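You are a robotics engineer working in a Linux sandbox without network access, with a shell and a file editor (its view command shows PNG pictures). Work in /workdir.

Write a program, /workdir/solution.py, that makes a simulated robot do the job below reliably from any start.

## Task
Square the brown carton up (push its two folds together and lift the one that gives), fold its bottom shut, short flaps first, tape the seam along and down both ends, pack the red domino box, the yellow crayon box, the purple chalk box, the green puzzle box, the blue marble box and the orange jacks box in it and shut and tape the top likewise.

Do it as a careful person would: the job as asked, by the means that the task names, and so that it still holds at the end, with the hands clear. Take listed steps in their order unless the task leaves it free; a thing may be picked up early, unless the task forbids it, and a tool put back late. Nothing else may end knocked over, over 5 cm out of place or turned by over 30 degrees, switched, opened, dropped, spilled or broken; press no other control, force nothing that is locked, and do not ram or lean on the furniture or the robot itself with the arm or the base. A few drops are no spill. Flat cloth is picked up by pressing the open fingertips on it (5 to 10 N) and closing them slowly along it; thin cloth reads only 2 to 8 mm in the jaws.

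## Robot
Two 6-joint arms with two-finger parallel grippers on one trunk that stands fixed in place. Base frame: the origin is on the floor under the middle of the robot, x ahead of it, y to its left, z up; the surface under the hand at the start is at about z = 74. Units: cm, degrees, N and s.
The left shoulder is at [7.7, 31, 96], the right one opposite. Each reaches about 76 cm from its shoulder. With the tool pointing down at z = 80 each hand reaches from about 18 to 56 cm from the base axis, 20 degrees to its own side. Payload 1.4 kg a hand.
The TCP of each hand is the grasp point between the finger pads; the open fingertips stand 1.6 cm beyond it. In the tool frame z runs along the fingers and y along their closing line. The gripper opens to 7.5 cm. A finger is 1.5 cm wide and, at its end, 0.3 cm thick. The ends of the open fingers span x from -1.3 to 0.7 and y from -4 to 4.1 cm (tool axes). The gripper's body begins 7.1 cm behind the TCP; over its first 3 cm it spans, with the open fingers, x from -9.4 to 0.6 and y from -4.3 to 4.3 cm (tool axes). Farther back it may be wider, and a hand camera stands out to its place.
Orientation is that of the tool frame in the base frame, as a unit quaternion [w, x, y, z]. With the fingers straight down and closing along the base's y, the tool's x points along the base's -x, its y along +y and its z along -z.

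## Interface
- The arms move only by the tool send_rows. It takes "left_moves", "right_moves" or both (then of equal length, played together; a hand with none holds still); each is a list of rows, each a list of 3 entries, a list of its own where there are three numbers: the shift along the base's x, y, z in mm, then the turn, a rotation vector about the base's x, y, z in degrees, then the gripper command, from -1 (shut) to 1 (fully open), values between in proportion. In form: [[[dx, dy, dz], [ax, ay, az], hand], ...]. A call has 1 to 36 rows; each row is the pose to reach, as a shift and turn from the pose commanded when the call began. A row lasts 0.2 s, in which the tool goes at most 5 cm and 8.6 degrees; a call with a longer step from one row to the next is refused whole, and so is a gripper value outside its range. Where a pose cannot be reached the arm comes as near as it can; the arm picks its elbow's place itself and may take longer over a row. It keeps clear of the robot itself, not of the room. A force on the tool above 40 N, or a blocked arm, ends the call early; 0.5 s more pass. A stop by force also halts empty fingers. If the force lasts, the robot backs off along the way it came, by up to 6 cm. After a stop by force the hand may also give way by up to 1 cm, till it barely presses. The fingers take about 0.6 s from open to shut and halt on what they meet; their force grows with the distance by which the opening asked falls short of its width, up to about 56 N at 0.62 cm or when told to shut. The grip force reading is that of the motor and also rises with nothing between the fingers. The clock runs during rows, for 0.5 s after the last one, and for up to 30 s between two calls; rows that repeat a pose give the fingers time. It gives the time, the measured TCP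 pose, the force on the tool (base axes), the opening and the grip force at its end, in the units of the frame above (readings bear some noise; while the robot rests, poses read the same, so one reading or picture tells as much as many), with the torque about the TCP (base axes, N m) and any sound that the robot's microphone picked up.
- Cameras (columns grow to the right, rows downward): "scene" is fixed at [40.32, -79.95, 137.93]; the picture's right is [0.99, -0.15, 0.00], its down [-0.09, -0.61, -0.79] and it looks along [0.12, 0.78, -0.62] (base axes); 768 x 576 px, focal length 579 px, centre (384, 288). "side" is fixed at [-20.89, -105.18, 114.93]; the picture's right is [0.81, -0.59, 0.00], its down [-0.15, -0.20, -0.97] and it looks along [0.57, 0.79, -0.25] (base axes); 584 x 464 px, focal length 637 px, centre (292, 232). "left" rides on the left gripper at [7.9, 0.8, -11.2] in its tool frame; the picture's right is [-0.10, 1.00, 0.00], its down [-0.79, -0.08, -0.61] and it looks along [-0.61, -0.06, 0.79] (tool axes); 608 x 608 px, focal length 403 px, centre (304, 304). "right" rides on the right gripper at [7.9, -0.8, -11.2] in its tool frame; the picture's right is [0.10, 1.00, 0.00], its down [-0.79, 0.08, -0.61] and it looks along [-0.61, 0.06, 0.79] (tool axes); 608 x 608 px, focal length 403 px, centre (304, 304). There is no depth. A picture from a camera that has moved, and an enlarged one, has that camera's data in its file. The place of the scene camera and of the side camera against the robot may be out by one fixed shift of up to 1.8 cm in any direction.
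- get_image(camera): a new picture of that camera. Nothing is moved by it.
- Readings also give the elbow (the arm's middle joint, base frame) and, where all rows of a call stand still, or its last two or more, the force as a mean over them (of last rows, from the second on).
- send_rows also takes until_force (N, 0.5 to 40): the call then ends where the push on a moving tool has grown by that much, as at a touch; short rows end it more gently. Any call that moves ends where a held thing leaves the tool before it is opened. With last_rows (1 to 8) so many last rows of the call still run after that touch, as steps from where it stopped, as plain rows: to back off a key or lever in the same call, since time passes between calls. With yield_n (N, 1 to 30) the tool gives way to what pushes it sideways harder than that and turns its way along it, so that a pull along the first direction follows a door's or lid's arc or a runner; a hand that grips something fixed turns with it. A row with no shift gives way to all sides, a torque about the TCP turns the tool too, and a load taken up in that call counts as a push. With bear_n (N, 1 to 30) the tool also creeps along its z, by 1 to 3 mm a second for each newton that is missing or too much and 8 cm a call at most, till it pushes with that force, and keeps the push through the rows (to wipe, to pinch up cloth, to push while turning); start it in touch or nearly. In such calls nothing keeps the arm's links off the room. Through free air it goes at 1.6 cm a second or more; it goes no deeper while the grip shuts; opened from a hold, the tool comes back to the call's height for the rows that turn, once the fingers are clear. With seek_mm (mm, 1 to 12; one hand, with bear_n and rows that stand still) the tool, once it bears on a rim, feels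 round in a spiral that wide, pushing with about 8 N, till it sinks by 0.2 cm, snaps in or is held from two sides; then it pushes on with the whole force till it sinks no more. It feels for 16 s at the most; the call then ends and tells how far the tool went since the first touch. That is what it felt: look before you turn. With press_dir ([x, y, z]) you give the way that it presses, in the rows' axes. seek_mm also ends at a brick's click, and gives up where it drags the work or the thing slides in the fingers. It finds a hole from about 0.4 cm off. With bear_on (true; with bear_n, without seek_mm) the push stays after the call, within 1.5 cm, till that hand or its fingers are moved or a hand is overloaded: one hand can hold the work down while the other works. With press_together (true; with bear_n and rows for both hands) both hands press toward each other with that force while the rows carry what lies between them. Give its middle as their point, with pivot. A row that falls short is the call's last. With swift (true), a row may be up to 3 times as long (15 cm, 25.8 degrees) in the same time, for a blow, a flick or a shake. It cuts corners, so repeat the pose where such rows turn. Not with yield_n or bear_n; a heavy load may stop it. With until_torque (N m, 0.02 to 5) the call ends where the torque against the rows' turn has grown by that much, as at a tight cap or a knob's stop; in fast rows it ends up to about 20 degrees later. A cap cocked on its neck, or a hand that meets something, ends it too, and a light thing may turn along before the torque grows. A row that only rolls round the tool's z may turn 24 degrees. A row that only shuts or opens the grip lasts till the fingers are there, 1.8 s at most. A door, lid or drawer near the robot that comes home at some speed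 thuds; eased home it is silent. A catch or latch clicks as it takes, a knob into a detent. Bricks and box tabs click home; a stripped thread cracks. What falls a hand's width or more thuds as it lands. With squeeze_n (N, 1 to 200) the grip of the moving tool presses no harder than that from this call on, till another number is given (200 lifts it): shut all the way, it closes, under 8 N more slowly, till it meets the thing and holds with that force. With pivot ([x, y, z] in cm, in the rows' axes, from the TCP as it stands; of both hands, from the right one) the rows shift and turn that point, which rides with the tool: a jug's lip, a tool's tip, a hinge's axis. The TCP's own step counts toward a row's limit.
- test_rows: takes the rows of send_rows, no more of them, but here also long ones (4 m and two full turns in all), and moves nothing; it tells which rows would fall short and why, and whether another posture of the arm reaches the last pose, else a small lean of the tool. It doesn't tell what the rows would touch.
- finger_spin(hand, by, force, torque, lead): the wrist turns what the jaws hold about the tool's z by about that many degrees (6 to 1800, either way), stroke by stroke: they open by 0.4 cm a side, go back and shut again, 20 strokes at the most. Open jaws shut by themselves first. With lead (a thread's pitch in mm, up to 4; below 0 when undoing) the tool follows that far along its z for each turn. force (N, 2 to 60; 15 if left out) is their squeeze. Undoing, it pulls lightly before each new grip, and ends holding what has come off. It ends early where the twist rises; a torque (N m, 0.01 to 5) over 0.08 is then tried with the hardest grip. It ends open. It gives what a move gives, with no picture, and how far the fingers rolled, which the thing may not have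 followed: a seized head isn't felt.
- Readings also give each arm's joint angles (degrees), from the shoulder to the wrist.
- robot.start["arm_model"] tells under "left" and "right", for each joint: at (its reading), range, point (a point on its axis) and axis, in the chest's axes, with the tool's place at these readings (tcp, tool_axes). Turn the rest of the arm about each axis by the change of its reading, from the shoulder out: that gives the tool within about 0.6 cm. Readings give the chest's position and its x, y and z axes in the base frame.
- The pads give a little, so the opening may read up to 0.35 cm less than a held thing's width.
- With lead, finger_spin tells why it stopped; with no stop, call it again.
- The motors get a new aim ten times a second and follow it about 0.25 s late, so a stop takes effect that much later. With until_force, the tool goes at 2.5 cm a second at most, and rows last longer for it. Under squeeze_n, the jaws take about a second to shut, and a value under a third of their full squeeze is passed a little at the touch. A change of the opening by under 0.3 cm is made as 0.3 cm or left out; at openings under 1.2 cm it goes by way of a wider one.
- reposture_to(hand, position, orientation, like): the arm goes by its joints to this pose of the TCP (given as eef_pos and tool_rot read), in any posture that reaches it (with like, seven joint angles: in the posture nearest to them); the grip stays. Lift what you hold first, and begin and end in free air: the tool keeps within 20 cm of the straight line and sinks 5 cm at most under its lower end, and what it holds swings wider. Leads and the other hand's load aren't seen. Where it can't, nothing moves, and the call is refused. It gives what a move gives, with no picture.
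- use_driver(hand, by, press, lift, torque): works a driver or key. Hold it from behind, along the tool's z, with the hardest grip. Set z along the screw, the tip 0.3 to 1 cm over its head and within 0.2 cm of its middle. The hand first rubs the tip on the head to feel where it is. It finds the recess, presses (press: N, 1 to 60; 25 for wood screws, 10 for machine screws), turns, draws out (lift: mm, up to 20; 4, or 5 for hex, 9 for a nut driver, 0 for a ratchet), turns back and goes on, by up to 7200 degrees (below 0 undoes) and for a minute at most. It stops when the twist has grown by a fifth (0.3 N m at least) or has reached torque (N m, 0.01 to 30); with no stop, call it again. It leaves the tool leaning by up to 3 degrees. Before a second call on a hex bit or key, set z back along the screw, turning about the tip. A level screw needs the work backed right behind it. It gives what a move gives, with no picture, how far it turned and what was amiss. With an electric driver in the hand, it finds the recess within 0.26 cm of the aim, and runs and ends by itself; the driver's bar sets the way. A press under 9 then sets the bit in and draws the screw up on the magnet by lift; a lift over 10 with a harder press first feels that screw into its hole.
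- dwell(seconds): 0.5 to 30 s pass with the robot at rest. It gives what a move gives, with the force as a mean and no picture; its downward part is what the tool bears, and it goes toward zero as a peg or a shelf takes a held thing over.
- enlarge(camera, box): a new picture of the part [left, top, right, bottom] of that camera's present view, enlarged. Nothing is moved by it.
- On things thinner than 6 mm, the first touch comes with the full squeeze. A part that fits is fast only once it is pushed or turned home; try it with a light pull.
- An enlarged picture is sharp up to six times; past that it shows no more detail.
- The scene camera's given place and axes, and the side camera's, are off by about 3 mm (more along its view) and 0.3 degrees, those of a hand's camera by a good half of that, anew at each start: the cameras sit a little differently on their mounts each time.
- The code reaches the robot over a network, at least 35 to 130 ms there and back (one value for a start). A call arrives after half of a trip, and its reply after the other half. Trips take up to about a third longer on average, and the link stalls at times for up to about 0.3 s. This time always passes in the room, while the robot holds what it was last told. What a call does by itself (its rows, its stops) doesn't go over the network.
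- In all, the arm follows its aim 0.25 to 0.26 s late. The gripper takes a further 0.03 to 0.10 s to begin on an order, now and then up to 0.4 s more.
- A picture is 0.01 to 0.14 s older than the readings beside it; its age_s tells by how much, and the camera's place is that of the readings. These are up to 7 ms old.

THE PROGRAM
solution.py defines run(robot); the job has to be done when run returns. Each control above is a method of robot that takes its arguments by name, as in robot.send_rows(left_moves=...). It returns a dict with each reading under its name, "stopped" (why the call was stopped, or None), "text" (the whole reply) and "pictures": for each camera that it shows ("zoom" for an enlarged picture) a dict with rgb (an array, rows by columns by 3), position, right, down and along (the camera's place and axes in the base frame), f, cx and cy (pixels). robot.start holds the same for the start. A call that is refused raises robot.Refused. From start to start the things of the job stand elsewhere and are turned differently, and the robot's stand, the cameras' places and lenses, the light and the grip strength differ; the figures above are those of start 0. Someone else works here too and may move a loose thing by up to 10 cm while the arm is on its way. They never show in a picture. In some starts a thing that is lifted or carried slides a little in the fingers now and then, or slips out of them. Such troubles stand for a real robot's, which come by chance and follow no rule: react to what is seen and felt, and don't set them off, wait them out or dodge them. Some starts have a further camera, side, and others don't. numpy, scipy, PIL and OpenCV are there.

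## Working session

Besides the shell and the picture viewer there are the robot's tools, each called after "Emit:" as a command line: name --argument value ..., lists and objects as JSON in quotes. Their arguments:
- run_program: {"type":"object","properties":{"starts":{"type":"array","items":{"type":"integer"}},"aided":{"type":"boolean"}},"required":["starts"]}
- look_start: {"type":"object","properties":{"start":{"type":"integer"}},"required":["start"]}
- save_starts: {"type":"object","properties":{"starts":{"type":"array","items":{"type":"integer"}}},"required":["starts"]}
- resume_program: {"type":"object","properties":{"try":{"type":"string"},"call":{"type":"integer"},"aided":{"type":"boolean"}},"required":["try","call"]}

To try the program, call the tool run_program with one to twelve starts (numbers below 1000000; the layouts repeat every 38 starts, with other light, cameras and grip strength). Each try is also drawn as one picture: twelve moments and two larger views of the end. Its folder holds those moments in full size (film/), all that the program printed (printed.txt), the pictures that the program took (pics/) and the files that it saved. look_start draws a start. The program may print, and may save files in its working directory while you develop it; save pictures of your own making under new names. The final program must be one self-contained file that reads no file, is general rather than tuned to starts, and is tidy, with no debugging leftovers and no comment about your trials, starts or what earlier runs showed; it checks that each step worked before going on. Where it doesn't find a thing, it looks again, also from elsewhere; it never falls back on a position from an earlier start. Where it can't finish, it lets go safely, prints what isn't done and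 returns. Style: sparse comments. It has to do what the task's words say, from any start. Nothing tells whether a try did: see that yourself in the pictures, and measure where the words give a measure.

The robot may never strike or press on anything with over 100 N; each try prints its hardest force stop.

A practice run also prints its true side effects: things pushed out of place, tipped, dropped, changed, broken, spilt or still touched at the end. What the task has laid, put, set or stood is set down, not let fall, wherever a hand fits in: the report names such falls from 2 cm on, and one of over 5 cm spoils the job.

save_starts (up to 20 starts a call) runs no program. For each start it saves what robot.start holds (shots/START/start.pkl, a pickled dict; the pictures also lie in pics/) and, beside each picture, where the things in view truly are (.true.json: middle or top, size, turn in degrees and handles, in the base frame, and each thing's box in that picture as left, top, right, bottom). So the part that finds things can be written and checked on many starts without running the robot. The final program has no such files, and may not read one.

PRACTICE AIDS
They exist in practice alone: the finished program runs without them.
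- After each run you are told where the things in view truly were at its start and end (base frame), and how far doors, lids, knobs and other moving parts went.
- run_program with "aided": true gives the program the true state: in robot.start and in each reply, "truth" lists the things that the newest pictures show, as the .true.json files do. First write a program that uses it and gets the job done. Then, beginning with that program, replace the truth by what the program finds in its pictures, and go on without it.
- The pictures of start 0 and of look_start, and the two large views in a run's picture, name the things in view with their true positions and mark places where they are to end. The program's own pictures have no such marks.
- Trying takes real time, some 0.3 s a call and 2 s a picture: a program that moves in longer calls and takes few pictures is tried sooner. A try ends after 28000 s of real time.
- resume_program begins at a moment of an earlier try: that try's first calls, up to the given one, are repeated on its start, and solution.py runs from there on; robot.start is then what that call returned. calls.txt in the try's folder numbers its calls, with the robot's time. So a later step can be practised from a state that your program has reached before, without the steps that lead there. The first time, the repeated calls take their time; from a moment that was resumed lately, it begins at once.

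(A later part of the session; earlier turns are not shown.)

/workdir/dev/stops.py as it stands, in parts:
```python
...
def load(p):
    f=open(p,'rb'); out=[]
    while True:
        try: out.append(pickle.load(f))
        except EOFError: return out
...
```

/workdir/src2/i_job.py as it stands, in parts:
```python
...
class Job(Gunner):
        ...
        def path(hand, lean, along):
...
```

```bash
cd /workdir && sed -n 280,540p src2/i_job.py
```

```text
    def carry_sleeve(self, goal):
        """Pinches both short flaps, takes the sleeve to the goal and bends it square."""
        bot, (shape, T) = self.bot, self.things["carton"]
        beyond = np.interp(shape.wall, (66, 88, 92, 114), (105, 95, 85, 75))
        lifted = [(blend(T, goal, t), np.interp(t, (0, 1), (shape.wall, 90)), 0.8) for t in (0, 0.5, 1)]
        stations = [(T, shape.wall, 0), *lifted, (goal, beyond, 0.8), (goal, 90, 0.8), (goal, 90, -0.3)]

        def path(hand, lean, along):
            poses = []
            for F, wall, up in stations:
                d = F[:3, :3] @ vec(cosd(wall), sind(wall), 0)
                p = apply(F, (-bot.arm[hand].side * (LONG + BOARD / 2), 0, 2 * shape.middle - 2.8 + up)) + along * d
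                poses.append(reaching(p, aim(leaning(d, lean), -d), vec(-0.3, 0, 1.2)))
            wide = shifted(poses[0], 1.8 * self.uneven * bot.arm[hand].side * T[:3, 0])
            return [backed(wide, 0.8), wide, *poses, backed(poses[-1], 0.8)]

        paths = {h: max((path(h, *p) for p in product((30, 40, 20, 50, 10), (0, -2))),
                        key=lambda poses: min(8, bot.arm[h].margin(*poses))) for h in HANDS}
        bot.jaws(left=7, right=7, rows=2)
        self.approach(**{h: p[0] for h, p in paths.items()})
        bot.settle(*HANDS)
        bot.move(**{h: p[1:3] for h, p in paths.items()}, step=1.2)
        bot.jaws(left=0, right=0, squeeze=40, rows=7)
        held = all(0.1 < bot.width(h) < 1.2 for h in HANDS)
        if held:
            bot.move(**{h: p[3:-1] for h, p in paths.items()}, step=1, turn=3, rows=3)
            self.things["carton"] = carton(-90), goal
        bot.jaws(left=4, right=4)
        bot.move(**{h: p[-1 if held else 0] for h, p in paths.items()}, step=1.5)

    def upper(self, near, short, far):
        """The standing carton's shape, with these angles of the flaps that are up."""
        if self.things["carton"][0].roll < 0:
            shape = carton(-90, 90, (near, short, far, short), OPEN)
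        else:
            shape = carton(90, 90, SHUT, (far, short, near, short))
        shape.flaps = near, short, far
        return shape

    def standing(self, states):
        """The shapes that the standing carton may have, with its upper flaps in one of these states."""
        loose = self.things["carton"][0].roll < 0 and (0, 0, 0) in states
        return [self.upper(*state) for state in states] + (SHEARED + UNEVEN * self.uneven) * loose

    def hinges(self):
        shape, T = self.things["carton"]
        return shifted(T, (shape.middle + HINGE - 0.1) * Z)

    def spread_long_flaps(self, most):
        """Bends both long flaps outward, so that the short ones can pass between them."""
        bot, B = self.bot, self.hinges()
        u, v = B[:3, 0], B[:3, 1]
        # the empty sleeve shears, unless the jaws straddle the flaps and pull right against each other
        opening, along, aside = (5, 0.5, 2.2) if self.things["carton"][0].roll < 0 else (0, -1.5, -0.8)

        def inside(hand, angle, up=0.0):
            s = bot.arm[hand].side
            p = apply(B, (along * s, -s * (WIDE + aside + 6 * sind(angle)), 5.7 * cosd(angle) + up))
            return reaching(p, aim(leaning(s * u, 40), -s * u))

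        bot.jaws(**each(opening))
        self.approach(**both(inside, -20, 5))
        bot.settle(*HANDS, tries=2)
        bot.move(**both(inside, -20), step=1.5)
        force = 2.0
        for angle in np.linspace(0, most, 4):
            bot.move(**both(inside, angle), push={"left": -force * v, "right": force * v}, step=0.8, rows=3)
            force = np.clip(force + 0.8 + 0.75 * (bot.miss("left") - bot.miss("right")) @ v, 1, 9)
        bot.move(**both(inside, -10), push=each(0 * Z), step=1)
        bot.move(**both(inside, -10, 5))
        self.see_carton(free=HANDS)

    def fold_short_flaps(self):
        for spread in (0, 16, 26):
            if spread:
                self.spread_long_flaps(spread)
                self.true_up()
            # the empty sleeve slides away from the stiffer flap, so after a miss they are first broken in singly
            turns = [(88, [h]) for h in HANDS if self.uneven] + [(120, HANDS)]
            self.uneven = self.things["carton"][0].roll < 0
            for most, pushing in turns:
                before, went = self.where("carton"), self.push_short_flaps(most, pushing)
                if went and pushing is HANDS:
                    self.see_carton([self.upper(0, 65, 0)], reach=3)
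                    shift, turn = gap(before, self.where("carton"))
                    expect(shift < 2.5 and turn < 11, "a short flap is still up")
                    self.uneven = False
                    return
                self.see_carton(self.standing([(0, a, 0) for a in (0, 25, 44)]), reach=4, turn=10, free=HANDS)
                if not went:
                    break
        raise Failure("the short flaps do not fold")

    def push_short_flaps(self, most, pushing):
        """A hand that doesn't push its flap in braces its end wall. Tells whether the flaps went."""
        bot, B = self.bot, self.hinges()
        u = B[:3, 0]

        def inward(hand, angle):
            angle *= hand in pushing
            return bot.arm[hand].side * u * cosd(angle) - Z * sind(angle)

        def on_flap(hand, angle, off=0.5, radius=None):
            s, angle = bot.arm[hand].side, angle * (hand in pushing)
            out = (radius or (5.8 if hand in pushing else -2)) * (s * u * sind(angle) + Z * cosd(angle))
            p = apply(B, (-s * LONG, 0, -BOARD)) + out - off * inward(hand, angle)
            return reaching(p, aim(leaning(s * u, np.interp(angle, (0, 45, 90, 135), (56, 40, 32, 22))), -s * u))

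        bot.jaws(left=5, right=5, rows=2)
        self.approach(**both(on_flap, 0, 4))
        bot.settle(*HANDS)
        bot.move(**both(on_flap, 0))
        force = 2.0
        for angle in [*range(12, most, 16), most]:
            bot.move(**both(on_flap, angle), push={h: force * inward(h, angle) for h in HANDS}, step=1)
            lags = [-bot.miss(h) @ inward(h, angle) for h in HANDS]
            if np.mean(lags) > 1.6 or max(np.linalg.norm(bot.miss(h)) for h in HANDS) > 2.8:
                break
            force = np.clip(force + 1.5 * np.mean(lags) + 0.3, 1, 8)
        back = [a for a in (90, 60) if a < angle] or [angle]
        bot.move(**{h: [on_flap(h, a, 0.5 if h in pushing else 2) for a in back] for h in HANDS}, push=each(0 * Z),
                 step=1.5)
        bot.move(**(both(on_flap, 30, 2, 9) if angle > 70 else both(on_flap, 0, 3, 7)))
        return angle > most - 15

    def fold_far_flap(self, ajar):
        """Both hands pinch it at its root and turn it in; the right hand ends pressing it down."""
        bot, B = self.bot, self.hinges()
        u, v = B[:3, 0], B[:3, 1]

        def pinch(hand, angle, radius, x=5.8, lean=32, beyond=0.0, back=0.0, off=0.0, tilt=None):
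            s = bot.arm[hand].side
            R = rot(u, angle if tilt is None else tilt) @ aim(leaning(s * u, lean), -s * u)
            p = apply(B, (-s * x, WIDE + beyond, 0)) + rot(u, angle) @ (radius * Z + off * v)
            return reaching(p - back * R[:, 2], R)

        def end_grip(angle, back=0.0):
            return pinch("left", angle, 5.5, x=8.2, lean=74, back=back)

        def pin(angle, off):
            return pinch("right", angle, 5.0, x=1.5, lean=45, off=off, tilt=5)

        def seen_anew(*shapes, **options):
            self.see_carton(shapes, **options)
            return self.hinges(), *self.hinges()[:3, :2].T

        def turn_in(first):
            """One hand pinches first; the other keeps its short flap down until the far one covers it."""
            second, down = OTHER[first], each(1.5)
            bot.move(**both(pinch, 15, 10.5, beyond=2.2))
            bot.settle(*HANDS)
            bot.move(**both(pinch, 15, 5, beyond=1), step=1.2)
            for opening in (6, 5, 3.5, 1.5):
                bot.move(**both(pinch, 15, 0.6), opening={first: opening, second: max(opening, 3.5)},
                         push={h: -down[h] * Z for h in HANDS}, step=1, rows=4)
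                down = {h: np.clip(down[h] + 3 * bot.miss(h)[2], 0, 9) for h in HANDS}
            for hand, angles in ((first, (22, 29, 36)), (second, (43, 51))):
                bot.jaws(**{hand: 0}, squeeze=25, rows=5)
                expect(0.1 < bot.width(hand) < 1.7, "the fingers have missed the far flap")
                for angle in angles:
                    bot.move(**both(pinch, angle, 0.6), push={h: -down[h] * Z for h in HANDS}, turn=3)
                    down = {h: np.clip(down[h] + 2.5 * bot.miss(h)[2], 2, 9) for h in HANDS}
                    # a short flap that has sprung up stops the far one, which then prises the jaws open
                    if bot.miss(first)[2] > 1.9 or 25 < angle < 40 and bot.width(first) > 0.55:
                        bot.move(**both(pinch, 15, 0.6), push=each(0 * Z), turn=3)
                        bot.jaws(left=6, right=6)
                        bot.move(**both(pinch, 15, 5, beyond=1), step=1.2)
                        return False
            return True

        if ajar < 20:
            bot.jaws(left=6, right=6)
            first = "left" if self.things["carton"][0].roll > 0 else "right"
            if not turn_in(first):
                B, u, v = seen_anew(reach=2, turn=8)
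                expect(turn_in(OTHER[first]), "the far flap jams on the short ones")
            bot.move(left=bot.goal("left"), opening={"left": 2}, push={"left": 0 * Z, "right": -5 * Z}, rows=3)
            bot.move(left=[pinch("left", 51, 4, x=7.5, lean=45), end_grip(51)], step=1.2, turn=5)
        else:
            bot.jaws(left=3.5)
            self.approach(left=end_grip(ajar, 6), right=shifted(pin(73, 4), 5 * Z))
            bot.settle("left")
            bot.move(left=end_grip(ajar), step=1.2)
        bot.settle("left", tries=1)
        bot.jaws(left=0, squeeze=25, rows=5)
        expect(0.1 < bot.width("left") < 1.2, "the fingers have missed the far flap's end")
        bot.press(left=-6 * Z, right=0 * Z)
        if ajar < 20:
            bot.jaws(right=2)
            bot.move(right=pinch("right", 51, 0.8, back=10), step=1.5)
        bot.move(left=end_grip(74), push={"left": -7 * Z}, turn=2.5)
        bot.jaws(right=0)
        B, u, v = seen_anew(self.upper(0, 90, 74), reach=3.5, turn=10)
        bot.move(right=[shifted(bot.goal("right"), 3 * Z), pin(73, 4)])
        bot.settle("right")
        bot.move(right=pin(73, 0.3), step=1)
        bot.press(right=-13 * Z - 1.0 * v + 1.5 * u, left=0 * Z)
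        bot.move(left=shifted(end_grip(74), 1.1 * Z), opening={"left": 3}, rows=5)
        bot.move(left=shifted(end_grip(74, 5), 1.1 * Z), step=1.2)
        bot.move(right=pin(90, 0.3), push={"right": -17 * Z}, step=0.5)
        bot.move(left=shifted(end_grip(74, 5), 9 * Z))
        self.see_carton([self.upper(0, 90, 90)], reach=2.5)
        expect(self.pressing("right", 2.7, 2.5), "the far flap is not down")

    def pressing(self, hand, across, within):
        """Whether the fingertip lies on the shut flaps, this far beyond the seam."""
        _, y, z = apply(inv(self.hinges()), self.bot.tip(hand))
        return abs(y - across) < within and abs(z - 0.6) < 1.3

    def fold_near_flap(self):
        """The left hand pushes it over, and ends pressing on both long flaps."""
        bot, B = self.bot, self.hinges()
        u, v, arm = B[:3, 0], B[:3, 1], bot.arm["left"]
        pinned, drift, more = bot.miss("right") @ v, 0.0, 0.0

        def on_flap(angle, off=0.0):
            R = rot(u, np.interp(angle, (0, 90), (20, 0))) @ aim(leaning(u, 40), -u)
            arm.tip = vec(0.5, -1.8 * np.sign(R[:, 1] @ v), 1.6)
            return reaching(apply(B, (-3, drift - WIDE, 0)) + rot(u, -angle) @ (5.9 * Z - (0.4 + off) * v), R, arm.tip)

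        bot.jaws(left=3.6)
        bot.travel("left", shifted(on_flap(0, 1.5), 5 * Z))
        bot.settle("left")
        bot.move(left=on_flap(0, 1.5), step=1.5)
        for angle, force in ((0, 1), (10, 3.5), (20, 5.5), (32, 6.5), (45, 7.5), (60, 8.5), (75, 9.5), (90, 11)):
            way = rot(u, -angle) @ v
            pushes = {"left": (force + more) * way, "right": 0.5 * v - 19 * Z}
            bot.move(left=on_flap(angle), push=pushes, step=1, rows=3)
            drift = np.clip(bot.miss("right") @ v - pinned, -0.7, 2.5)
            more = np.clip(more - 1.5 * (bot.tip("left") - apply(on_flap(angle), arm.tip)) @ way, -1, 5)
        arm.tip = FINGERTIP
        bot.press(left=-22 * Z, right=-3 * Z)
        bot.move(right=shifted(bot.goal("right"), 5 * Z + 3 * u), push={"right": 0 * Z}, step=1)
        self.see_carton([self.upper(90, 90, 90)], reach=2, free=["right"])
        expect(self.pressing("left", 0, 2), "the long flaps are not down")

    def hold_down(self):
        """The left hand presses on the seam near its left end."""
        bot, B = self.bot, self.hinges()
        T = reaching(apply(B, (-8.3, 0, 0.4)), aim(leaning(B[:3, 0], 40), -B[:3, 0]), vec(0.5, 0, 1.6))
        if bot.idle(["left"]):
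            bot.jaws(left=6.5, rows=2)
            self.approach(left=shifted(T, 7 * Z))
            bot.settle("left")
            bot.move(left=shifted(T, 2.2 * Z), push={"left": -4 * Z}, step=1)
        elif gap(bot.goal("left"), T)[0] > 2.5:
            bot.move(left=shifted(bot.goal("left"), 2 * Z), push={"left": 0 * Z}, step=0.6)
            bot.move(left=shifted(T, 2.2 * Z))
        else:
            return
        bot.move(left=T, push={"left": -18 * Z}, opening={"left": 3.6}, step=0.6)

    def tape_reaches(self, length):
        """Whether tape is to be seen down the right end wall, and this far along the seam."""
        for bearing in (-15, 20):
            B = self.hinges()
            close = self.glance("right", apply(B, (6, 0, -2)), 30, rot(Z, bearing) @ B[:3, 0], 45)
            views = self.see_carton([self.upper(90, 90, 90)], reach=2, views=[close] if close else [])
            down, along = self.tape_seen(self.hinges(), views)
            if down > 4 and along > length:
```

View /workdir/runs/151_start117/film.png

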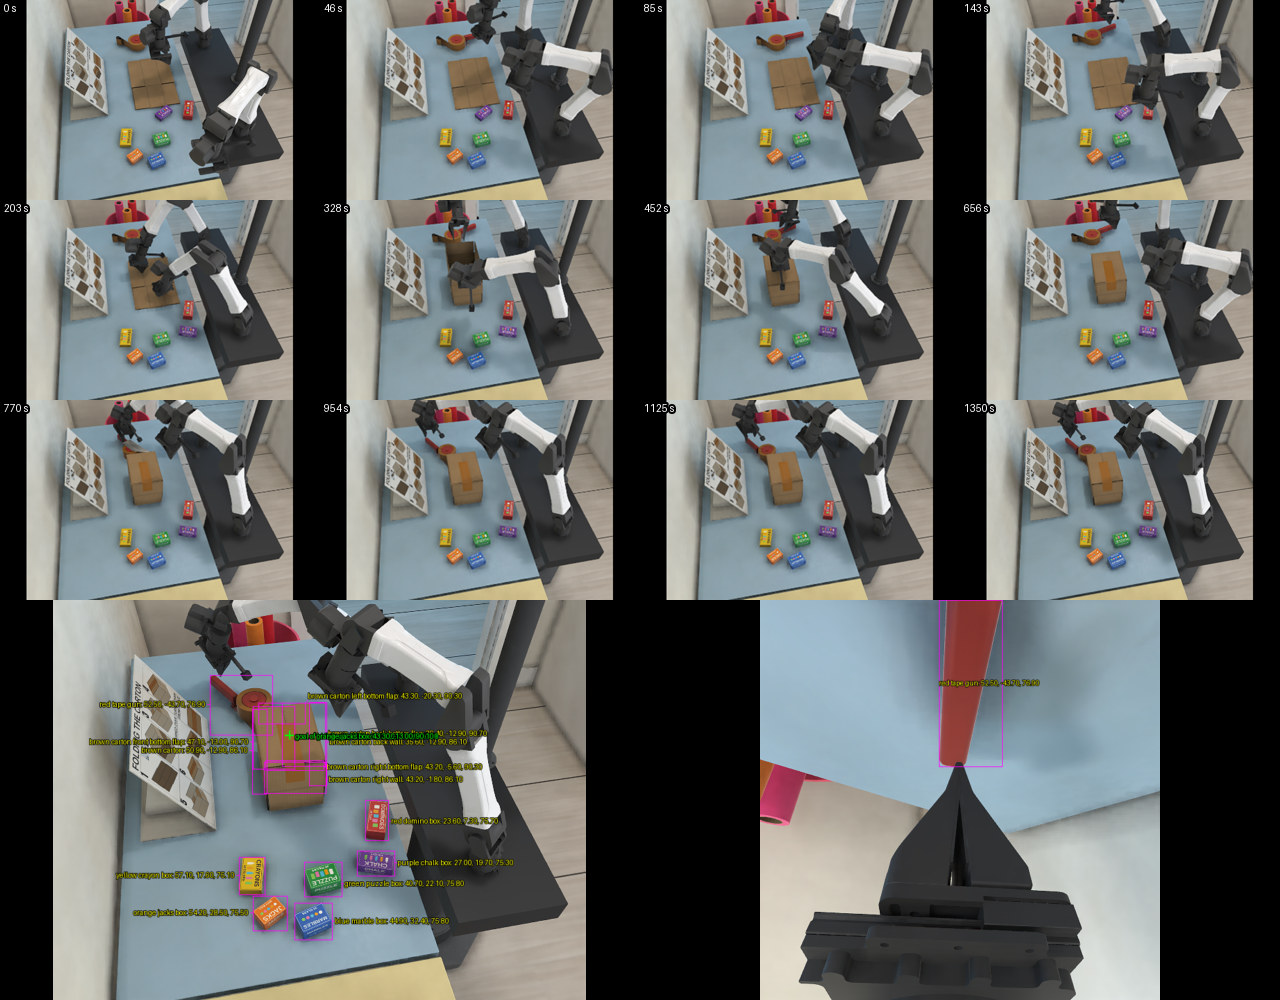

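```bash
cd /workdir && cat src2/g_hand.py
```

```text
# ---------------------------------------------------------------- handling

POSTURES = np.array([aim(leaning(rot(Z, way) @ X, lean), rot(Z, spin) @ X) for lean in (0, 15, 30, 45, 60)
                     for way in range(0, 360 if lean else 1, 30) for spin in range(5, 365, 30)])
TOY_SQUEEZE, TOY_WEIGHT, GUN_WEIGHT = 18, 1.2, 4.5


def both(function, *args, **options):
    return {h: function(h, *args, **options) for h in HANDS}


def each(value):
    return {h: value for h in HANDS}


def backed(T, by=1.0):
    """The pose from which a grip is approached."""
    return shifted(T, by * (4.5 * Z - 3.5 * T[:3, 2]))


def toy_grip(size, flip, lean, along, depth):
    """The tool's pose in a toy's frame; the fingers lean away from the camera's side, and reach depth below its top."""
    R = rot(Z, flip) @ aim(leaning(X, lean), -X)
    corner = vec(0.7 if lean > 0 else -1.3, 0, 1.6)
    p = reaching((along, 0, 0), R, vec(-0.3, 0, 1.2))[:3, 3] * (1, 1, 0)
    return pose(p + Z * (max(size[2] - depth, 0.4) - (R @ corner)[2]), R)


class Handler(Lookout):
    """Takes things, puts them down and slides the carton."""

    def clearance(self, pts, but=()):
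        """How far the points keep from the things."""
        near = [(s, T) for name, (s, T) in self.things.items()
                if name not in but and np.linalg.norm(pts - T[:3, 3], axis=1).min() < (12 if name in TOYS else 40)]
        return min([s.clearance(apply(inv(T), pts)).min() for s, T in near], default=9.0)

    def in_the_way(self, shape, T):
        """Whether a thing at this pose lies where the carton needs room."""
        return any(zone.outside(apply(T, shape.rows[:, 0])).min() < 0 for zone in self.zones)

    def ease(self, hand, T, opening, but=()):
        """How well the hand can come to this grip: at least 0 if it can, and 1 with room to spare."""
        arm, stations = self.bot.arm[hand], [T, backed(T, 0.4), backed(T)]
        reach = arm.margin(T, stations[2]) - 2
        if reach < 0:
            return reach - 9
        pts = np.vstack([apply(U, outline(opening)) for U in stations[:2]])
        body = pts[np.tile(outline(opening)[:, 2] < -3, 2)]
        ease = min(1.0, reach / 8, self.clearance(pts, but) - 0.25, body[:, 2].min() - TABLE - 1.5)
        return ease if pts[:, 0].min() > TRUNK_FRONT + 5 else min(ease, arm.from_body(arm.ik(T)[0]) - 0.7)

    def take(self, hand, name, plan, squeeze, width, weight):
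        """Grips a thing and lifts it a little. plan() gives the grip in its frame, the opening, and the grip's skew."""
        bot, arm = self.bot, self.bot.arm[hand]
        for _ in range(4):
            grip, opening, skew = plan()
            shape, T = self.things[name]
            bot.jaws(**{hand: opening}, rows=2)
            bot.make_way(hand, T @ skew @ grip)
            bot.travel(hand, backed(T @ skew @ grip))
            bot.settle(hand, tries=1)
            views = [bot.view(hand)]
            seen = locate(views, shape, T, 1.5, 10)
            # far out, the hand's height is not known well
            seen = max(seen, Sighting(views, shape, seen.T, move=floated, doubt=(3, 3, 30, 0.4)),
                       key=lambda s: s.share + 0.08 * (s is seen))
            if not seen.sure:
                self.find(name)
                continue
            self.things[name] = shape, placed(*seen.T[:2, 3], yaw_of(seen.T))
            if gap(self.where(name), T)[0] > 1.2 or gap(seen.T, T)[1] > 8:
                continue
            goal = seen.T @ skew @ grip
            bot.move(**{hand: backed(goal, 0.5)})
            bot.settle(hand, within=0.15)
            bot.move(**{hand: goal}, step=1.0)
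            bot.settle(hand, within=0.3, tries=2 * int(bot.miss(hand)[2] < 1.5))
            if np.linalg.norm(bot.miss(hand)) < 0.9:
                bot.jaws(**{hand: 0}, squeeze=squeeze, rows=7)
                if abs(bot.width(hand) - width + 0.1) < 0.5:
                    slid_by = inv(skew) @ inv(seen.T) @ bot.read(hand)
                    arm.carry(shape, shifted(grip, (slid_by[:3, 3] - grip[:3, 3]) * (1, 0, 1)), weight)
                    self.held[hand] = name, *self.things.pop(name), opening
                    bot.move(**{hand: shifted(goal, 3.5 * Z)}, step=1.2)
                    return
                bot.jaws(**{hand: opening})
            bot.move(**{hand: backed(goal)})
            self.find(name)
        raise Missed(f"the {name} cannot be gripped")

    def release(self, hand, T, opening):
        """Lowers what the hand holds till it rests at T, and opens."""
        bot, arm = self.bot, self.bot.arm[hand]
        goal = T @ arm.grip
        bot.move(**{hand: shifted(goal, 1.5 * Z)}, step=1.5)
        bot.settle(hand, tries=2 * int(bot.miss(hand)[2] < 1.0))
        bot.move(**{hand: goal}, step=0.5)
        arm.weight = 0.0
        bot.press(**{hand: -1.0 * Z}, rows=3)
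        bot.press(**{hand: 0 * Z}, rows=1)
        bot.jaws(**{hand: opening}, rows=4)
        name, shape, _, _ = self.held.pop(hand)
        self.things[name] = shape, T
        arm.carry()
        arm.trim = np.zeros(6)

    def as_planned(self, name, grip, opening, skew=np.eye(4)):
        """A plan for taking a thing that holds as long as the thing stays as it is now."""
        shape, T = self.things[name]

        def plan():
            if self.things[name][0] is not shape or (np.array(gap(self.where(name), T)) > (2.5, 10)).any():
                raise Moved(f"the {name} has moved")
            return grip, opening, skew

        return plan

    def put(self, hand, T, opening, away=None):
        bot, arm = self.bot, self.bot.arm[hand]
        goal = T @ arm.grip
        bot.make_way(hand, goal)
        bot.travel(hand, shifted(goal, 4.5 * Z), step=2.5)
        self.release(hand, T, opening)
        bot.move(**{hand: backed(goal) if away is None else shifted(goal, away)}, step=1.5)

    def find(self, name):
        if name == "gun":
            self.search(name, [GUN, *FALLEN_GUNS], HANDS[::-1])
            return
        before = self.where(name)
        self.search(name, toy_sides(name), HANDS if before[1, 3] > 0 else HANDS[::-1])
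        shape, T = self.things[name]
        self.things[name] = shape, slid(T, (0, 0, 180 * (T[:3, 0] @ before[:3, 0] < 0)))

    def find_fallen(self, name):
        self.find(name)

    def let_go(self):
        """Eases off, sets down what the hands hold, and looks for what has slipped out of them."""
        bot, fallen = self.bot, []
        for hand, arm in bot.arm.items():
            if hand in self.held:
                bot.jaws(**{hand: 0})
                if bot.width(hand) < 1.0:
                    name, shape, _, _ = self.held.pop(hand)
                    T = bot.read(hand) @ inv(arm.grip)
                    self.things[name] = shape, placed(T[0, 3], T[1, 3], yaw_of(T))
                    fallen.append(name)
            if hand not in self.held:
                arm.carry()
                bot.jaws(**{hand: max(bot.width(hand), 3.0 * (bot.width(hand) > 0.1))})
            arm.goal, arm.trim = bot.read(hand), np.zeros(6)
            with suppress(Failure):
                bot.press(**{hand: 0 * Z})
        for hand in HANDS:
            bot.back_off(hand)
        for name in fallen:
            self.find_fallen(name)
        for hand, (_, _, T, opening) in list(self.held.items()):
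            self.put(hand, T, opening)

    def toy_grips(self, hand, name):
        """Ways to grip the toy, the best first: their merit, the grip, the opening and the skew."""
        (shape, T), found = self.things[name], []
        size, arm = shape.size, self.bot.arm[hand]
        for twist, tilt in ((0, 0), (12, 0), (-12, 0), (0, 9), (0, -9), (12, 9), (-12, 9), (12, -9), (-12, -9)):
            skew = pose(Z * 3 * sind(abs(tilt)), rot(Z, twist) @ rot(X, tilt))
            for flip, lean, along, depth in product((0, 180), (-15, 0, 15, 30, 42, 52), (0, -1, 1), (2.6, 1.6)):
                grip = toy_grip(size, flip, lean, along * (size[0] / 2 - 2.2), depth)
                if arm.margin(T @ skew @ grip) < 2:
                    continue
                for spare in (2.2, 1.3)[:1 + (twist == 0)]:
                    opening = min(7.5, size[1] + spare + abs(twist) / 20)
                    ease = self.ease(hand, T @ skew @ grip, opening, [name])
                    cost = abs(twist) / 30 + abs(tilt) / 20 + abs(lean) / 150 + abs(along) / 5 - 0.15 * (depth + spare)
                    if ease > -0.4:
                        found.append((min(ease, 0.7) * (1 if ease > 0 else 5) - cost, grip, opening, skew))
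            if len(found) > 30 and max(f[0] for f in found) > 1:
                break
        return sorted(found, key=lambda f: -f[0])

    def poking(self, hand, points, but):
        """The hand's poses, all turned alike, with a shut fingertip on each of the points; or None."""
        arm = self.bot.arm[hand]
        away = unit((np.mean(points, 0) - arm.base) * (1, 1, 0))
        for least, lean, spin in product((5, 0.5), (20, 32, 42, 50, 56, 62), (0, 80, -80, 40, -40)):
            R = aim(leaning(away, lean), rot(Z, spin) @ -away)
            poses = [reaching(p, R, vec(0.7 * cosd(spin), 0, 1.6)) for p in points]
            body = np.vstack([apply(T, outline(0.0)[outline(0.0)[:, 2] < -3]) for T in poses])
            if arm.margin(*poses, shifted(poses[0], 2.5 * Z)) > least:
                free = min(arm.from_body(arm.ik(T)[0]) for T in poses)
                if body[:, 2].min() > TABLE + 2 and self.clearance(body, but) > 0.8 and free > 1:
                    return poses
        return None

    def drag(self, paths, force):
        """Presses the fingertips down on something, and draws it along by their friction."""
        bot = self.bot
        bot.move(**{h: shifted(path[0], 1.3 * Z) for h, path in paths.items()})
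        bot.settle(*paths, tries=1)
        bot.move(**{h: path[0] for h, path in paths.items()}, push={h: -force * Z for h in paths}, rows=4)
        bot.move(**{h: path[1:] + path[-1:] for h, path in paths.items()}, step=0.9)
        lags = {h: -bot.miss(h) * (1, 1, 0) for h in paths}
        bot.move(**{h: shifted(path[-1], lags[h]) for h, path in paths.items()}, rows=3)
        bot.move(**{h: path[-1] for h, path in paths.items()}, rows=2)
        bot.move(**{h: shifted(path[-1], 4.5 * Z) for h, path in paths.items()}, push={h: 0 * Z for h in paths}, rows=5)

    def draw_near(self, name):
        """Drags a thing closer that lies beyond a grip, or a toy over onto its face if it stands on a narrow side."""
        bot, (shape, T) = self.bot, self.things[name]

        def options(hand):
            home = unit((bot.arm[hand].base - T[:3, 3]) * (1, 1, 0))
            ways = [far * rot(Z, a) @ home for far in (9, 6) for a in (0, 25, -25, 50, -50)]
            offsets = (-1, -0.2, 0.6, 1.5) if name in TOYS else (-2.2,)
            if name in TOYS and shape.size != TOYS[name]:
                ways, offsets = [side * (shape.size[2] + 1) * T[:3, 1] for side in (1, -1)], (0.5,)
            ways = [way for way in ways if self.table.inset(self.corners(name) + way) > 1.5]
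            ways.sort(key=lambda d: -min(2.0, *(self.clearance(self.corners(name) + t * d, [name]) for t in (0.5, 1))))
            tops = [T[:3, 3] + shape.corners[:, 2].max() * Z + off * home for off in offsets]
            return ((self.poking(hand, [top, top + way], [name]), hand, home, way) for way in ways for top in tops)

        hands = sorted(HANDS, key=lambda h: np.linalg.norm(bot.arm[h].base - T[:3, 3]))
        path, hand, home, way = next((o for h in hands for o in options(h) if o[0]), [None] * 4)
        expect(path, f"the {name} is out of reach")
        bot.shut(hand)
        bot.make_way(hand, *path)
        bot.travel(hand, shifted(path[0], 4 * Z + 3 * home))
        self.drag({hand: path}, 4 if name in TOYS else 9)
        self.things[name] = shape, shifted(T, way)
        self.find(name)

    def free_places(self, name, xs, ys, yaws, zones=(), shape=None):
        """Poses on the table for a thing, each with its distance from the others and from the zones."""
        rim, places = (shape or self.things[name][0]).rows[::2, 0], []
        for x, y, yaw in product(xs, ys, yaws):
            T = placed(x, y, yaw)
            pts = apply(T, rim)
            if self.table.inset(pts) > 1.0 and all(zone.outside(pts).min() > 0.7 for zone in zones):
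                places.append((self.clearance(pts, [name]), T))
        return places

    def move_toy(self, name, places):
        """Brings a toy to the first of these places that a hand can serve."""
        for _ in range(4):
            options = sorted(((g[0] + 0.2 * (h == "left"), h, *g[1:]) for h in HANDS for g in self.toy_grips(h, name)),
                             key=lambda o: -o[0])[:40]
            choice = next(((o, T) for least in (0.7, 0) for first in (options[:8], options[8:])
                           for place in places() for T in (place, slid(place, (0, 0, 180))) for o in first
                           if self.ease(o[1], T @ o[2], o[3], [name]) >= least), None)
            if choice is None:
                self.draw_near(name)
                continue
            (_, hand, grip, opening, skew), target = choice
            plan = self.as_planned(name, grip, opening, skew)
            try:
                self.take(hand, name, plan, TOY_SQUEEZE, self.things[name][0].size[1], TOY_WEIGHT)
                return self.put(hand, target, opening)
            except Missed:
                self.draw_near(name)
        raise Failure(f"the {name} box cannot be moved")

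    def approach(self, **poses):
        """Brings the hands near the carton, and makes sure that it is still where it was."""
        self.bot.make_way(*next(iter(poses.items())))
        for hand, T in poses.items():
            self.bot.travel(hand, T)
        shape, T = self.things["carton"]
        views = [self.bot.view("scene", T[:3, 3] + shape.middle * Z, 28)] + [self.bot.view(h) for h in poses]
        near, far = locate(views, shape, T, 1, 4), locate(views, shape, T, 10, 12)
        if far.fair and far.merit > near.merit - 0.05:
            if gap(T, far.T)[0] > 1.6 or gap(T, far.T)[1] > 5:
                self.things["carton"] = shape, far.T
                raise Moved("the carton has moved")

    def lay_out(self, place):
        """Drags the flat carton to a place, with its length across the robot."""
        for _ in range(8):
            T = self.where("carton")
            turn = wrap(-90 - yaw_of(T))
            if np.linalg.norm(T[:2, 3] - place) < 2 and abs(turn) < 5:
                return
            frames = [blend(T, placed(*place, yaw_of(T) + np.clip(turn, -65, 65)), t) for t in np.linspace(0, 1, 7)]
            for bearing, ahead in ((125, 0), (100, 0), (145, 0), (100, 5), (90, 8)):
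                way, off = frames[3][:3, :3].T @ rot(Z, bearing) @ X, ahead * T[0, :3] + 0.9 * Z
                paths = {h: self.poking(h, [apply(F, r * way + off) for F in frames], ["carton"])
                         for h, r in (("left", 10), ("right", -8.5))}
                if all(paths.values()):
                    break
            expect(all(paths.values()), "the hands cannot reach the carton")
            self.bot.shut(*HANDS)
            self.approach(**{h: shifted(path[0], 4.5 * Z) for h, path in paths.items()})
            self.drag(paths, 3.5)
            self.things["carton"] = FLAT, frames[-1]
            self.see_carton(reach=3, turn=12, free=HANDS)
        raise Failure("the carton does not slide")

    def fingering(self, hand, frames, normal, half, height):
        """The hand's poses, one for each frame of the carton, with a fingertip on the middle of this face."""
        arm, top = self.bot.arm[hand], self.things["carton"][0].corners[:, 2].max()
        pts = outline(0.0) - FINGERTIP
        far = np.linalg.norm(pts, axis=1)
        middle = blend(frames[0], frames[-1], 0.5)
        choices = []
        for follow in (1.0, 0.5, 0.0)[:1 + 2 * (gap(frames[0], frames[-1])[1] > 10)]:
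            poses, scores, slick = [], [], 0
            for T in frames:
                R = rot(Z, (1 - follow) * wrap(yaw_of(middle) - yaw_of(T))) @ POSTURES
                p = pts @ R.transpose(0, 2, 1)
                z = p[..., 2] + height
                out = -np.where((far < 2.5) & (z < top), p @ normal, 9).min(1)
                room = np.minimum(np.maximum(p @ normal + out[:, None], z - top), z)
                scores.append((room / np.minimum(far, 9).clip(1))[:, far > 2.5].min(1))
                poses.append((R, np.outer(half + out, normal) + height * Z))
                # the finger's edge on the camera's side has next to no friction
                slick += (-R[:, :, 0] @ normal - 0.4).clip(0) / len(frames)
            for i, score in enumerate(np.min(scores, 0)):
                if score > 0.08:
                    path = [T @ reaching(p[i], R[i]) for T, (R, p) in zip(frames, poses)]
                    choices.append((50 * min(score, 0.4) - 70 * slick[i], path))
        best = (-np.inf, None)
        for score, path in sorted(choices, key=lambda c: -c[0]):
            if score + 15 < best[0]:
                break
            above = shifted(path[0], 5 * Z + 2.5 * frames[0][:3, :3] @ normal)
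            after = shifted(path[-1], 2.5 * frames[-1][:3, :3] @ normal)
            merit = score + min(15, arm.margin(path[0], path[-1])) - 3 * abs(path[0][2, 2] + 0.8)
            if merit > best[0] and arm.margin(above, *path) > 2:
                qs = [arm.ik(T)[0] for T in (above, *path, after)]
                room = min(self.clearance(apply(T, outline(0.0)), ["carton"]) for T in path)
                if np.abs(np.diff(qs, axis=0)).max() < 60 and min(map(arm.from_body, qs)) > 1:
                    best = max(best, (merit + 10 * min(0, room - 1), path), key=lambda b: b[0])
        return best[1]

    def clamp(self, normal, goal):
        """One stroke: presses the fingertips on two opposite faces and takes the carton to the goal."""
        bot, (shape, T) = self.bot, self.things["carton"]
        half = (vec(LONG, WIDE, 0) + BOARD) @ np.abs(normal)
        count = 1 + int(np.ceil(max(gap(T, goal)[1] / 23, gap(T, goal)[0] / 12, 1)))
        frames = [blend(T, goal, t) for t in np.linspace(0, 1, count)]
        normals = {"left": normal, "right": -normal}
        paths = {h: self.fingering(h, frames, n, half, shape.middle - 0.7) for h, n in normals.items()}
        if not all(paths.values()):
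            return False

        def outward(hand, i):
            return frames[i][:3, :3] @ normals[hand]

        def hands(i, out, up=0.0):
            return {h: shifted(paths[h][i], out * outward(h, i) + up * Z) for h in HANDS}

        def squeeze(i):
            push = {h: -force * outward(h, i) for h in HANDS}
            share = min(bot.arm[h].strength(paths[h][i], 1.3 * push[h]) for h in HANDS)
            return {h: share * push[h] for h in HANDS}

        force = 5 if shape.limp else (3.5 + 0.3 * half) * (1.3 if shape.roll == 90 else 1)
        bot.shut(*HANDS)
        self.approach(**hands(0, 2.5, 5))
        bot.move(**hands(0, 1.5), step=1.5)
        bot.settle(*HANDS)
        bot.move(**hands(0, 0), push=squeeze(0), rows=6)
        out, i = np.mean([bot.miss(h) @ outward(h, 0) for h in HANDS]), 0
        stations = [(k, 1.0) for k in range(1, count - 1)] + [(count - 1, t) for t in (0.5, 0.8, 1.0)]
        for i, t in stations if abs(out) < 1.3 else []:
            lag = {h: -bot.miss(h) * (1, 1, 0) * (i == count - 1 and t > 0.5) for h in HANDS}
            goals = {h: blend(hands(i - 1, out, 0.8)[h], U, t) for h, U in hands(i, out, 0.8).items()}
            self.things["carton"] = shape, blend(frames[i - 1], frames[i], t)
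            bot.move(**{h: shifted(U, lag[h]) for h, U in goals.items()}, step=1.0, turn=4,
                     push={h: (1 - t) * squeeze(i - 1)[h] + t * squeeze(i)[h] for h in HANDS})
        bot.move(**hands(i, out + 0.5), push=each(0 * Z), rows=5)
        bot.move(**{h: [hands(i, 2.5)[h], hands(i, 2.5, 5)[h]] for h in HANDS}, step=1.5)
        self.see_carton(reach=3, turn=12, free=HANDS)
        return True

    def slide(self, place, half_turn=False, within=(1.5, 4.0)):
        """Slides the carton to a place, with its length across the robot."""
        shape, T = self.things["carton"]
        turn = (120 - yaw_of(T)) % 360 - 30 if half_turn else wrap(-90 - yaw_of(T), 180)
        for count in range(10):
            T = self.where("carton")
            slack = 1 + 0.4 * np.clip(count - 3 * half_turn, 0, 3)
            if np.linalg.norm(T[:2, 3] - place) < slack * within[0] and abs(turn) < slack * within[1]:
                self.things["carton"] = shape, T if T[1, 0] < 0 else slid(T, (0, 0, 180))
                return
            strokes = []
            for normal, most in product((X, -X, Y, -Y)[:4 if shape.roll % 180 else 2], (46, 32, 18)):
                bearing = wrap(yaw_of(T) + atand(normal[1], normal[0]) - 90)
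                step = np.clip(bearing + turn, -most, most) - bearing
                if abs(bearing) < 62 and (abs(turn - step) < max(abs(turn) - 8, 0.1) or abs(turn) < within[1]):
                    strokes.append((abs(turn - step) + abs(bearing) / 10, normal, step))
            strokes.sort(key=lambda s: s[0])
            goals = [(n, placed(*(T[:2, 3] + t * (place - T[:2, 3])), yaw_of(T) + step))
                     for t in (1, 0.5) for _, n, step in strokes]
            expect(any(self.clamp(*g) for g in goals), "the hands cannot reach round the carton")
            turn -= wrap(yaw_of(self.where("carton")) - yaw_of(T))
        raise Failure("the carton does not slide")
```

```bash
cd /workdir && head -c 1500 runs/151_start117/calls.txt; echo; tail -n 45 runs/151_start117/calls.txt | cut -c1-220
```

```text
1 1.6 s send_rows
2 3.9 s send_rows
3 4.0 s enlarge
4 6.8 s send_rows
5 6.9 s enlarge
6 7.1 s get_image
7 12.6 s send_rows
8 13.7 s dwell
9 13.8 s get_image
10 16.6 s send_rows
11 17.7 s dwell
12 17.8 s get_image
13 20.6 s send_rows
14 21.7 s dwell
15 21.8 s get_image
16 24.4 s send_rows
17 25.5 s dwell
18 25.6 s get_image
19 28.0 s send_rows
20 29.1 s dwell
21 29.2 s get_image
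22 32.4 s send_rows
23 33.5 s dwell
24 33.6 s get_image
25 36.4 s send_rows
26 37.5 s dwell
27 37.6 s get_image
28 40.0 s send_rows
29 41.1 s dwell
30 41.2 s get_image
31 46.4 s send_rows
32 50.8 s send_rows
33 51.9 s dwell
34 52.0 s get_image
35 54.5 s send_rows
36 55.6 s dwell
37 55.7 s get_image
38 61.6 s send_rows
39 62.7 s dwell
40 62.8 s get_image
41 66.1 s send_rows
42 67.2 s dwell
43 67.3 s get_image
44 73.4 s send_rows
45 74.5 s dwell
46 74.6 s get_image
47 77.5 s send_rows
48 78.6 s dwell
49 78.7 s get_image
50 81.1 s send_rows
51 82.2 s dwell
52 82.3 s get_image
53 85.0 s send_rows
54 86.1 s dwell
55 86.2 s get_image
56 86.5 s enlarge
57 88.4 s get_image
58 88.5 s enlarge
59 93.3 s send_rows
60 94.4 s dwell
61 94.5 s get_image
62 96.8 s send_rows
63 97.8 s dwell
64 98.0 s get_image
65 100.6 s send_rows
66 101.7 s dwell
67 101.8 s get_image
68 104.1 s send_rows
69 105.2 s dwell
70 105.3 s get_image
71 113.7 s send_rows
72 116.5 s send_rows
73 117.6 s send_rows
74 118.7 s dwell
75 118.8 s get_image
76 120.3 s send_rows
77 121.3 s send_rows
78 122.3 s send_rows
79 123.3 s send_rows
80 125.1 s s
776 1286.2 s send_rows
777 1287.7 s send_rows
778 1288.7 s send_rows
779 1289.8 s dwell
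780 1289.9 s get_image
781 1291.2 s send_rows
782 1291.4 s enlarge
783 1298.9 s send_rows
784 1300.4 s send_rows
785 1301.8 s send_rows
786 1303.2 s send_rows
787 1304.7 s send_rows
788 1306.1 s send_rows
789 1307.1 s send_rows
790 1308.2 s dwell
791 1308.3 s get_image
792 1309.8 s send_rows
793 1310.8 s send_rows
794 1311.9 s send_rows
795 1312.9 s send_rows
796 1314.7 s send_rows
797 1315.7 s send_rows
798 1316.8 s send_rows
799 1318.7 s send_rows
800 1319.9 s send_rows
801 1320.0 s enlarge
802 1327.3 s send_rows
803 1328.8 s send_rows
804 1329.8 s send_rows
805 1330.9 s dwell
806 1331.0 s get_image
807 1332.3 s send_rows
808 1332.5 s enlarge
809 1339.6 s send_rows
810 1341.1 s send_rows
811 1342.1 s send_rows
812 1343.2 s dwell
813 1343.3 s get_image
814 1344.4 s send_rows
815 1345.8 s send_rows
816 1346.8 s send_rows
817 1347.9 s dwell
818 1348.0 s get_image
819 1349.5 s send_rows
820 1349.7 s enlarge
```

```bash
cd /workdir && cat > /tmp/mont.py <<'E'
import sys,glob,os,cv2,json,numpy as np
d,lo,hi=sys.argv[1],int(sys.argv[2]),int(sys.argv[3]); S=int(sys.argv[4]) if sys.argv[4:] else 210
fs=sorted(glob.glob(f'/workdir/runs/{d}/pics/*.png'),key=lambda f:int(os.path.basename(f).split('_')[0]))
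print(len(fs),os.path.basename(fs[-1]))
fs=fs[lo:hi or None]
ims=[]
for f in fs:
    im=cv2.resize(cv2.imread(f),(S,S),interpolation=cv2.INTER_AREA); cv2.putText(im,os.path.basename(f)[:-4],(2,14),0,.45,(0,0,255),1); ims.append(im)
    c=json.load(open(f[:-3]+'json'))
    if 'zoom' not in f: print(os.path.basename(f),np.round(c['position'],1),np.round(c['along'],2))
n=max(1,1280//S)
while len(ims)%n: ims.append(np.zeros_like(ims[0]))
cv2.imwrite('/workdir/pics/m.png',np.vstack([np.hstack(ims[i:i+n]) for i in range(0,len(ims),n)]))
E
python /tmp/mont.py 151_start110 -18 0; cp pics/m.png pics/m110.png; python /tmp/mont.py 151_start117 -18 0; cp pics/m.png pics/m117.png; tail -n 50 runs/151_start110/calls.txt | awk '{printf "%s:%s:%s ",$1,$2,substr($4,1,4)}'
```

```text
409 2020_right.png
1972_scene.png [ 80.9 -48.5 152.7] [-0.43  0.44 -0.79]
1975_right.png [ 32.1 -48.4  97.5] [ 0.73 -0.45 -0.51]
1983_right.png [ 29.  -76.1  83.6] [0.9  0.43 0.02]
1986_scene.png [ 80.9 -48.5 152.7] [-0.43  0.44 -0.79]
1989_right.png [ 32.  -48.4  97.6] [ 0.74 -0.45 -0.51]
1993_right.png [ 29.  -76.1  83.6] [0.9  0.44 0.02]
1996_scene.png [ 80.9 -48.5 152.7] [-0.43  0.44 -0.79]
1999_right.png [ 32.  -48.4  97.7] [ 0.74 -0.45 -0.5 ]
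2003_right.png [ 28.9 -76.   83.6] [0.9  0.44 0.02]
2006_scene.png [ 80.9 -48.5 152.7] [-0.43  0.44 -0.79]
2009_right.png [ 32.  -48.4  97.6] [ 0.74 -0.45 -0.51]
2014_right.png [ 28.9 -76.2  83.4] [0.9  0.44 0.02]
2017_scene.png [ 80.9 -48.5 152.7] [-0.43  0.44 -0.79]
2020_right.png [ 32.1 -48.5  97.7] [ 0.74 -0.45 -0.51]
163 880_zoom.png
810_left.png [ 25.3   8.6 114.5] [ 0.52 -0.68 -0.52]
813_right.png [ 23.2 -32.4 114.4] [ 0.59  0.63 -0.51]
817_right.png [ 52.8 -41.8  89.8] [ 0.51 -0.78 -0.37]
825_right.png [ 52.5 -41.7  89.2] [ 0.5  -0.77 -0.38]
832_right.png [ 53.4 -42.   90.4] [ 0.52 -0.78 -0.34]
839_right.png [ 52.  -41.4  88.5] [ 0.49 -0.77 -0.4 ]
850_right.png [ 51.4 -39.3  89.7] [ 0.51 -0.78 -0.37]
866_right.png [ 51.5 -39.5  89.9] [ 0.51 -0.78 -0.37]
873_right.png [ 51.3 -39.4  89.4] [ 0.5  -0.78 -0.38]
878_right.png [ 51.6 -40.6  89.4] [ 0.53 -0.75 -0.39]
1903:3071.6:enla 1904:3074.1:get_ 1905:3079.5:send 1906:3080.6:dwel 1907:3080.7:get_ 1908:3085.1:send 1909:3086.4:send 1910:3087.8:send 1911:3089.2:send 1912:3090.6:send 1913:3094.0:send 1914:3095.0:dwel 1915:3095.1:get_ 1916:3096.7:send 1917:3096.8:enla 1918:3098.7:get_ 1919:3103.9:send 1920:3105.0:dwel 1921:3105.0:get_ 1922:3109.3:send 1923:3112.7:send 1924:3113.8:dwel 1925:3113.8:get_ 1926:3115.5:send 1927:3115.6:enla 1928:3117.6:get_ 1929:3123.4:send 1930:3124.5:dwel 1931:3124.6:get_ 1932:3130.0:send 1933:3133.6:send 1934:3134.6:dwel 1935:3134.7:get_ 1936:3136.0:send 1937:3136.1:enla 1938:3138.7:get_ 1939:3144.4:send 1940:3145.4:dwel 1941:3145.5:get_ 1942:3150.7:send 1943:3154.3:send 1944:3155.3:send 1945:3156.3:dwel 1946:3156.4:get_ 1947:3157.9:send 1948:3158.0:enla 1949:3159.8:get_ 1950:3165.0:send 1951:3166.1:dwel 1952:3166.2:get_ 
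```

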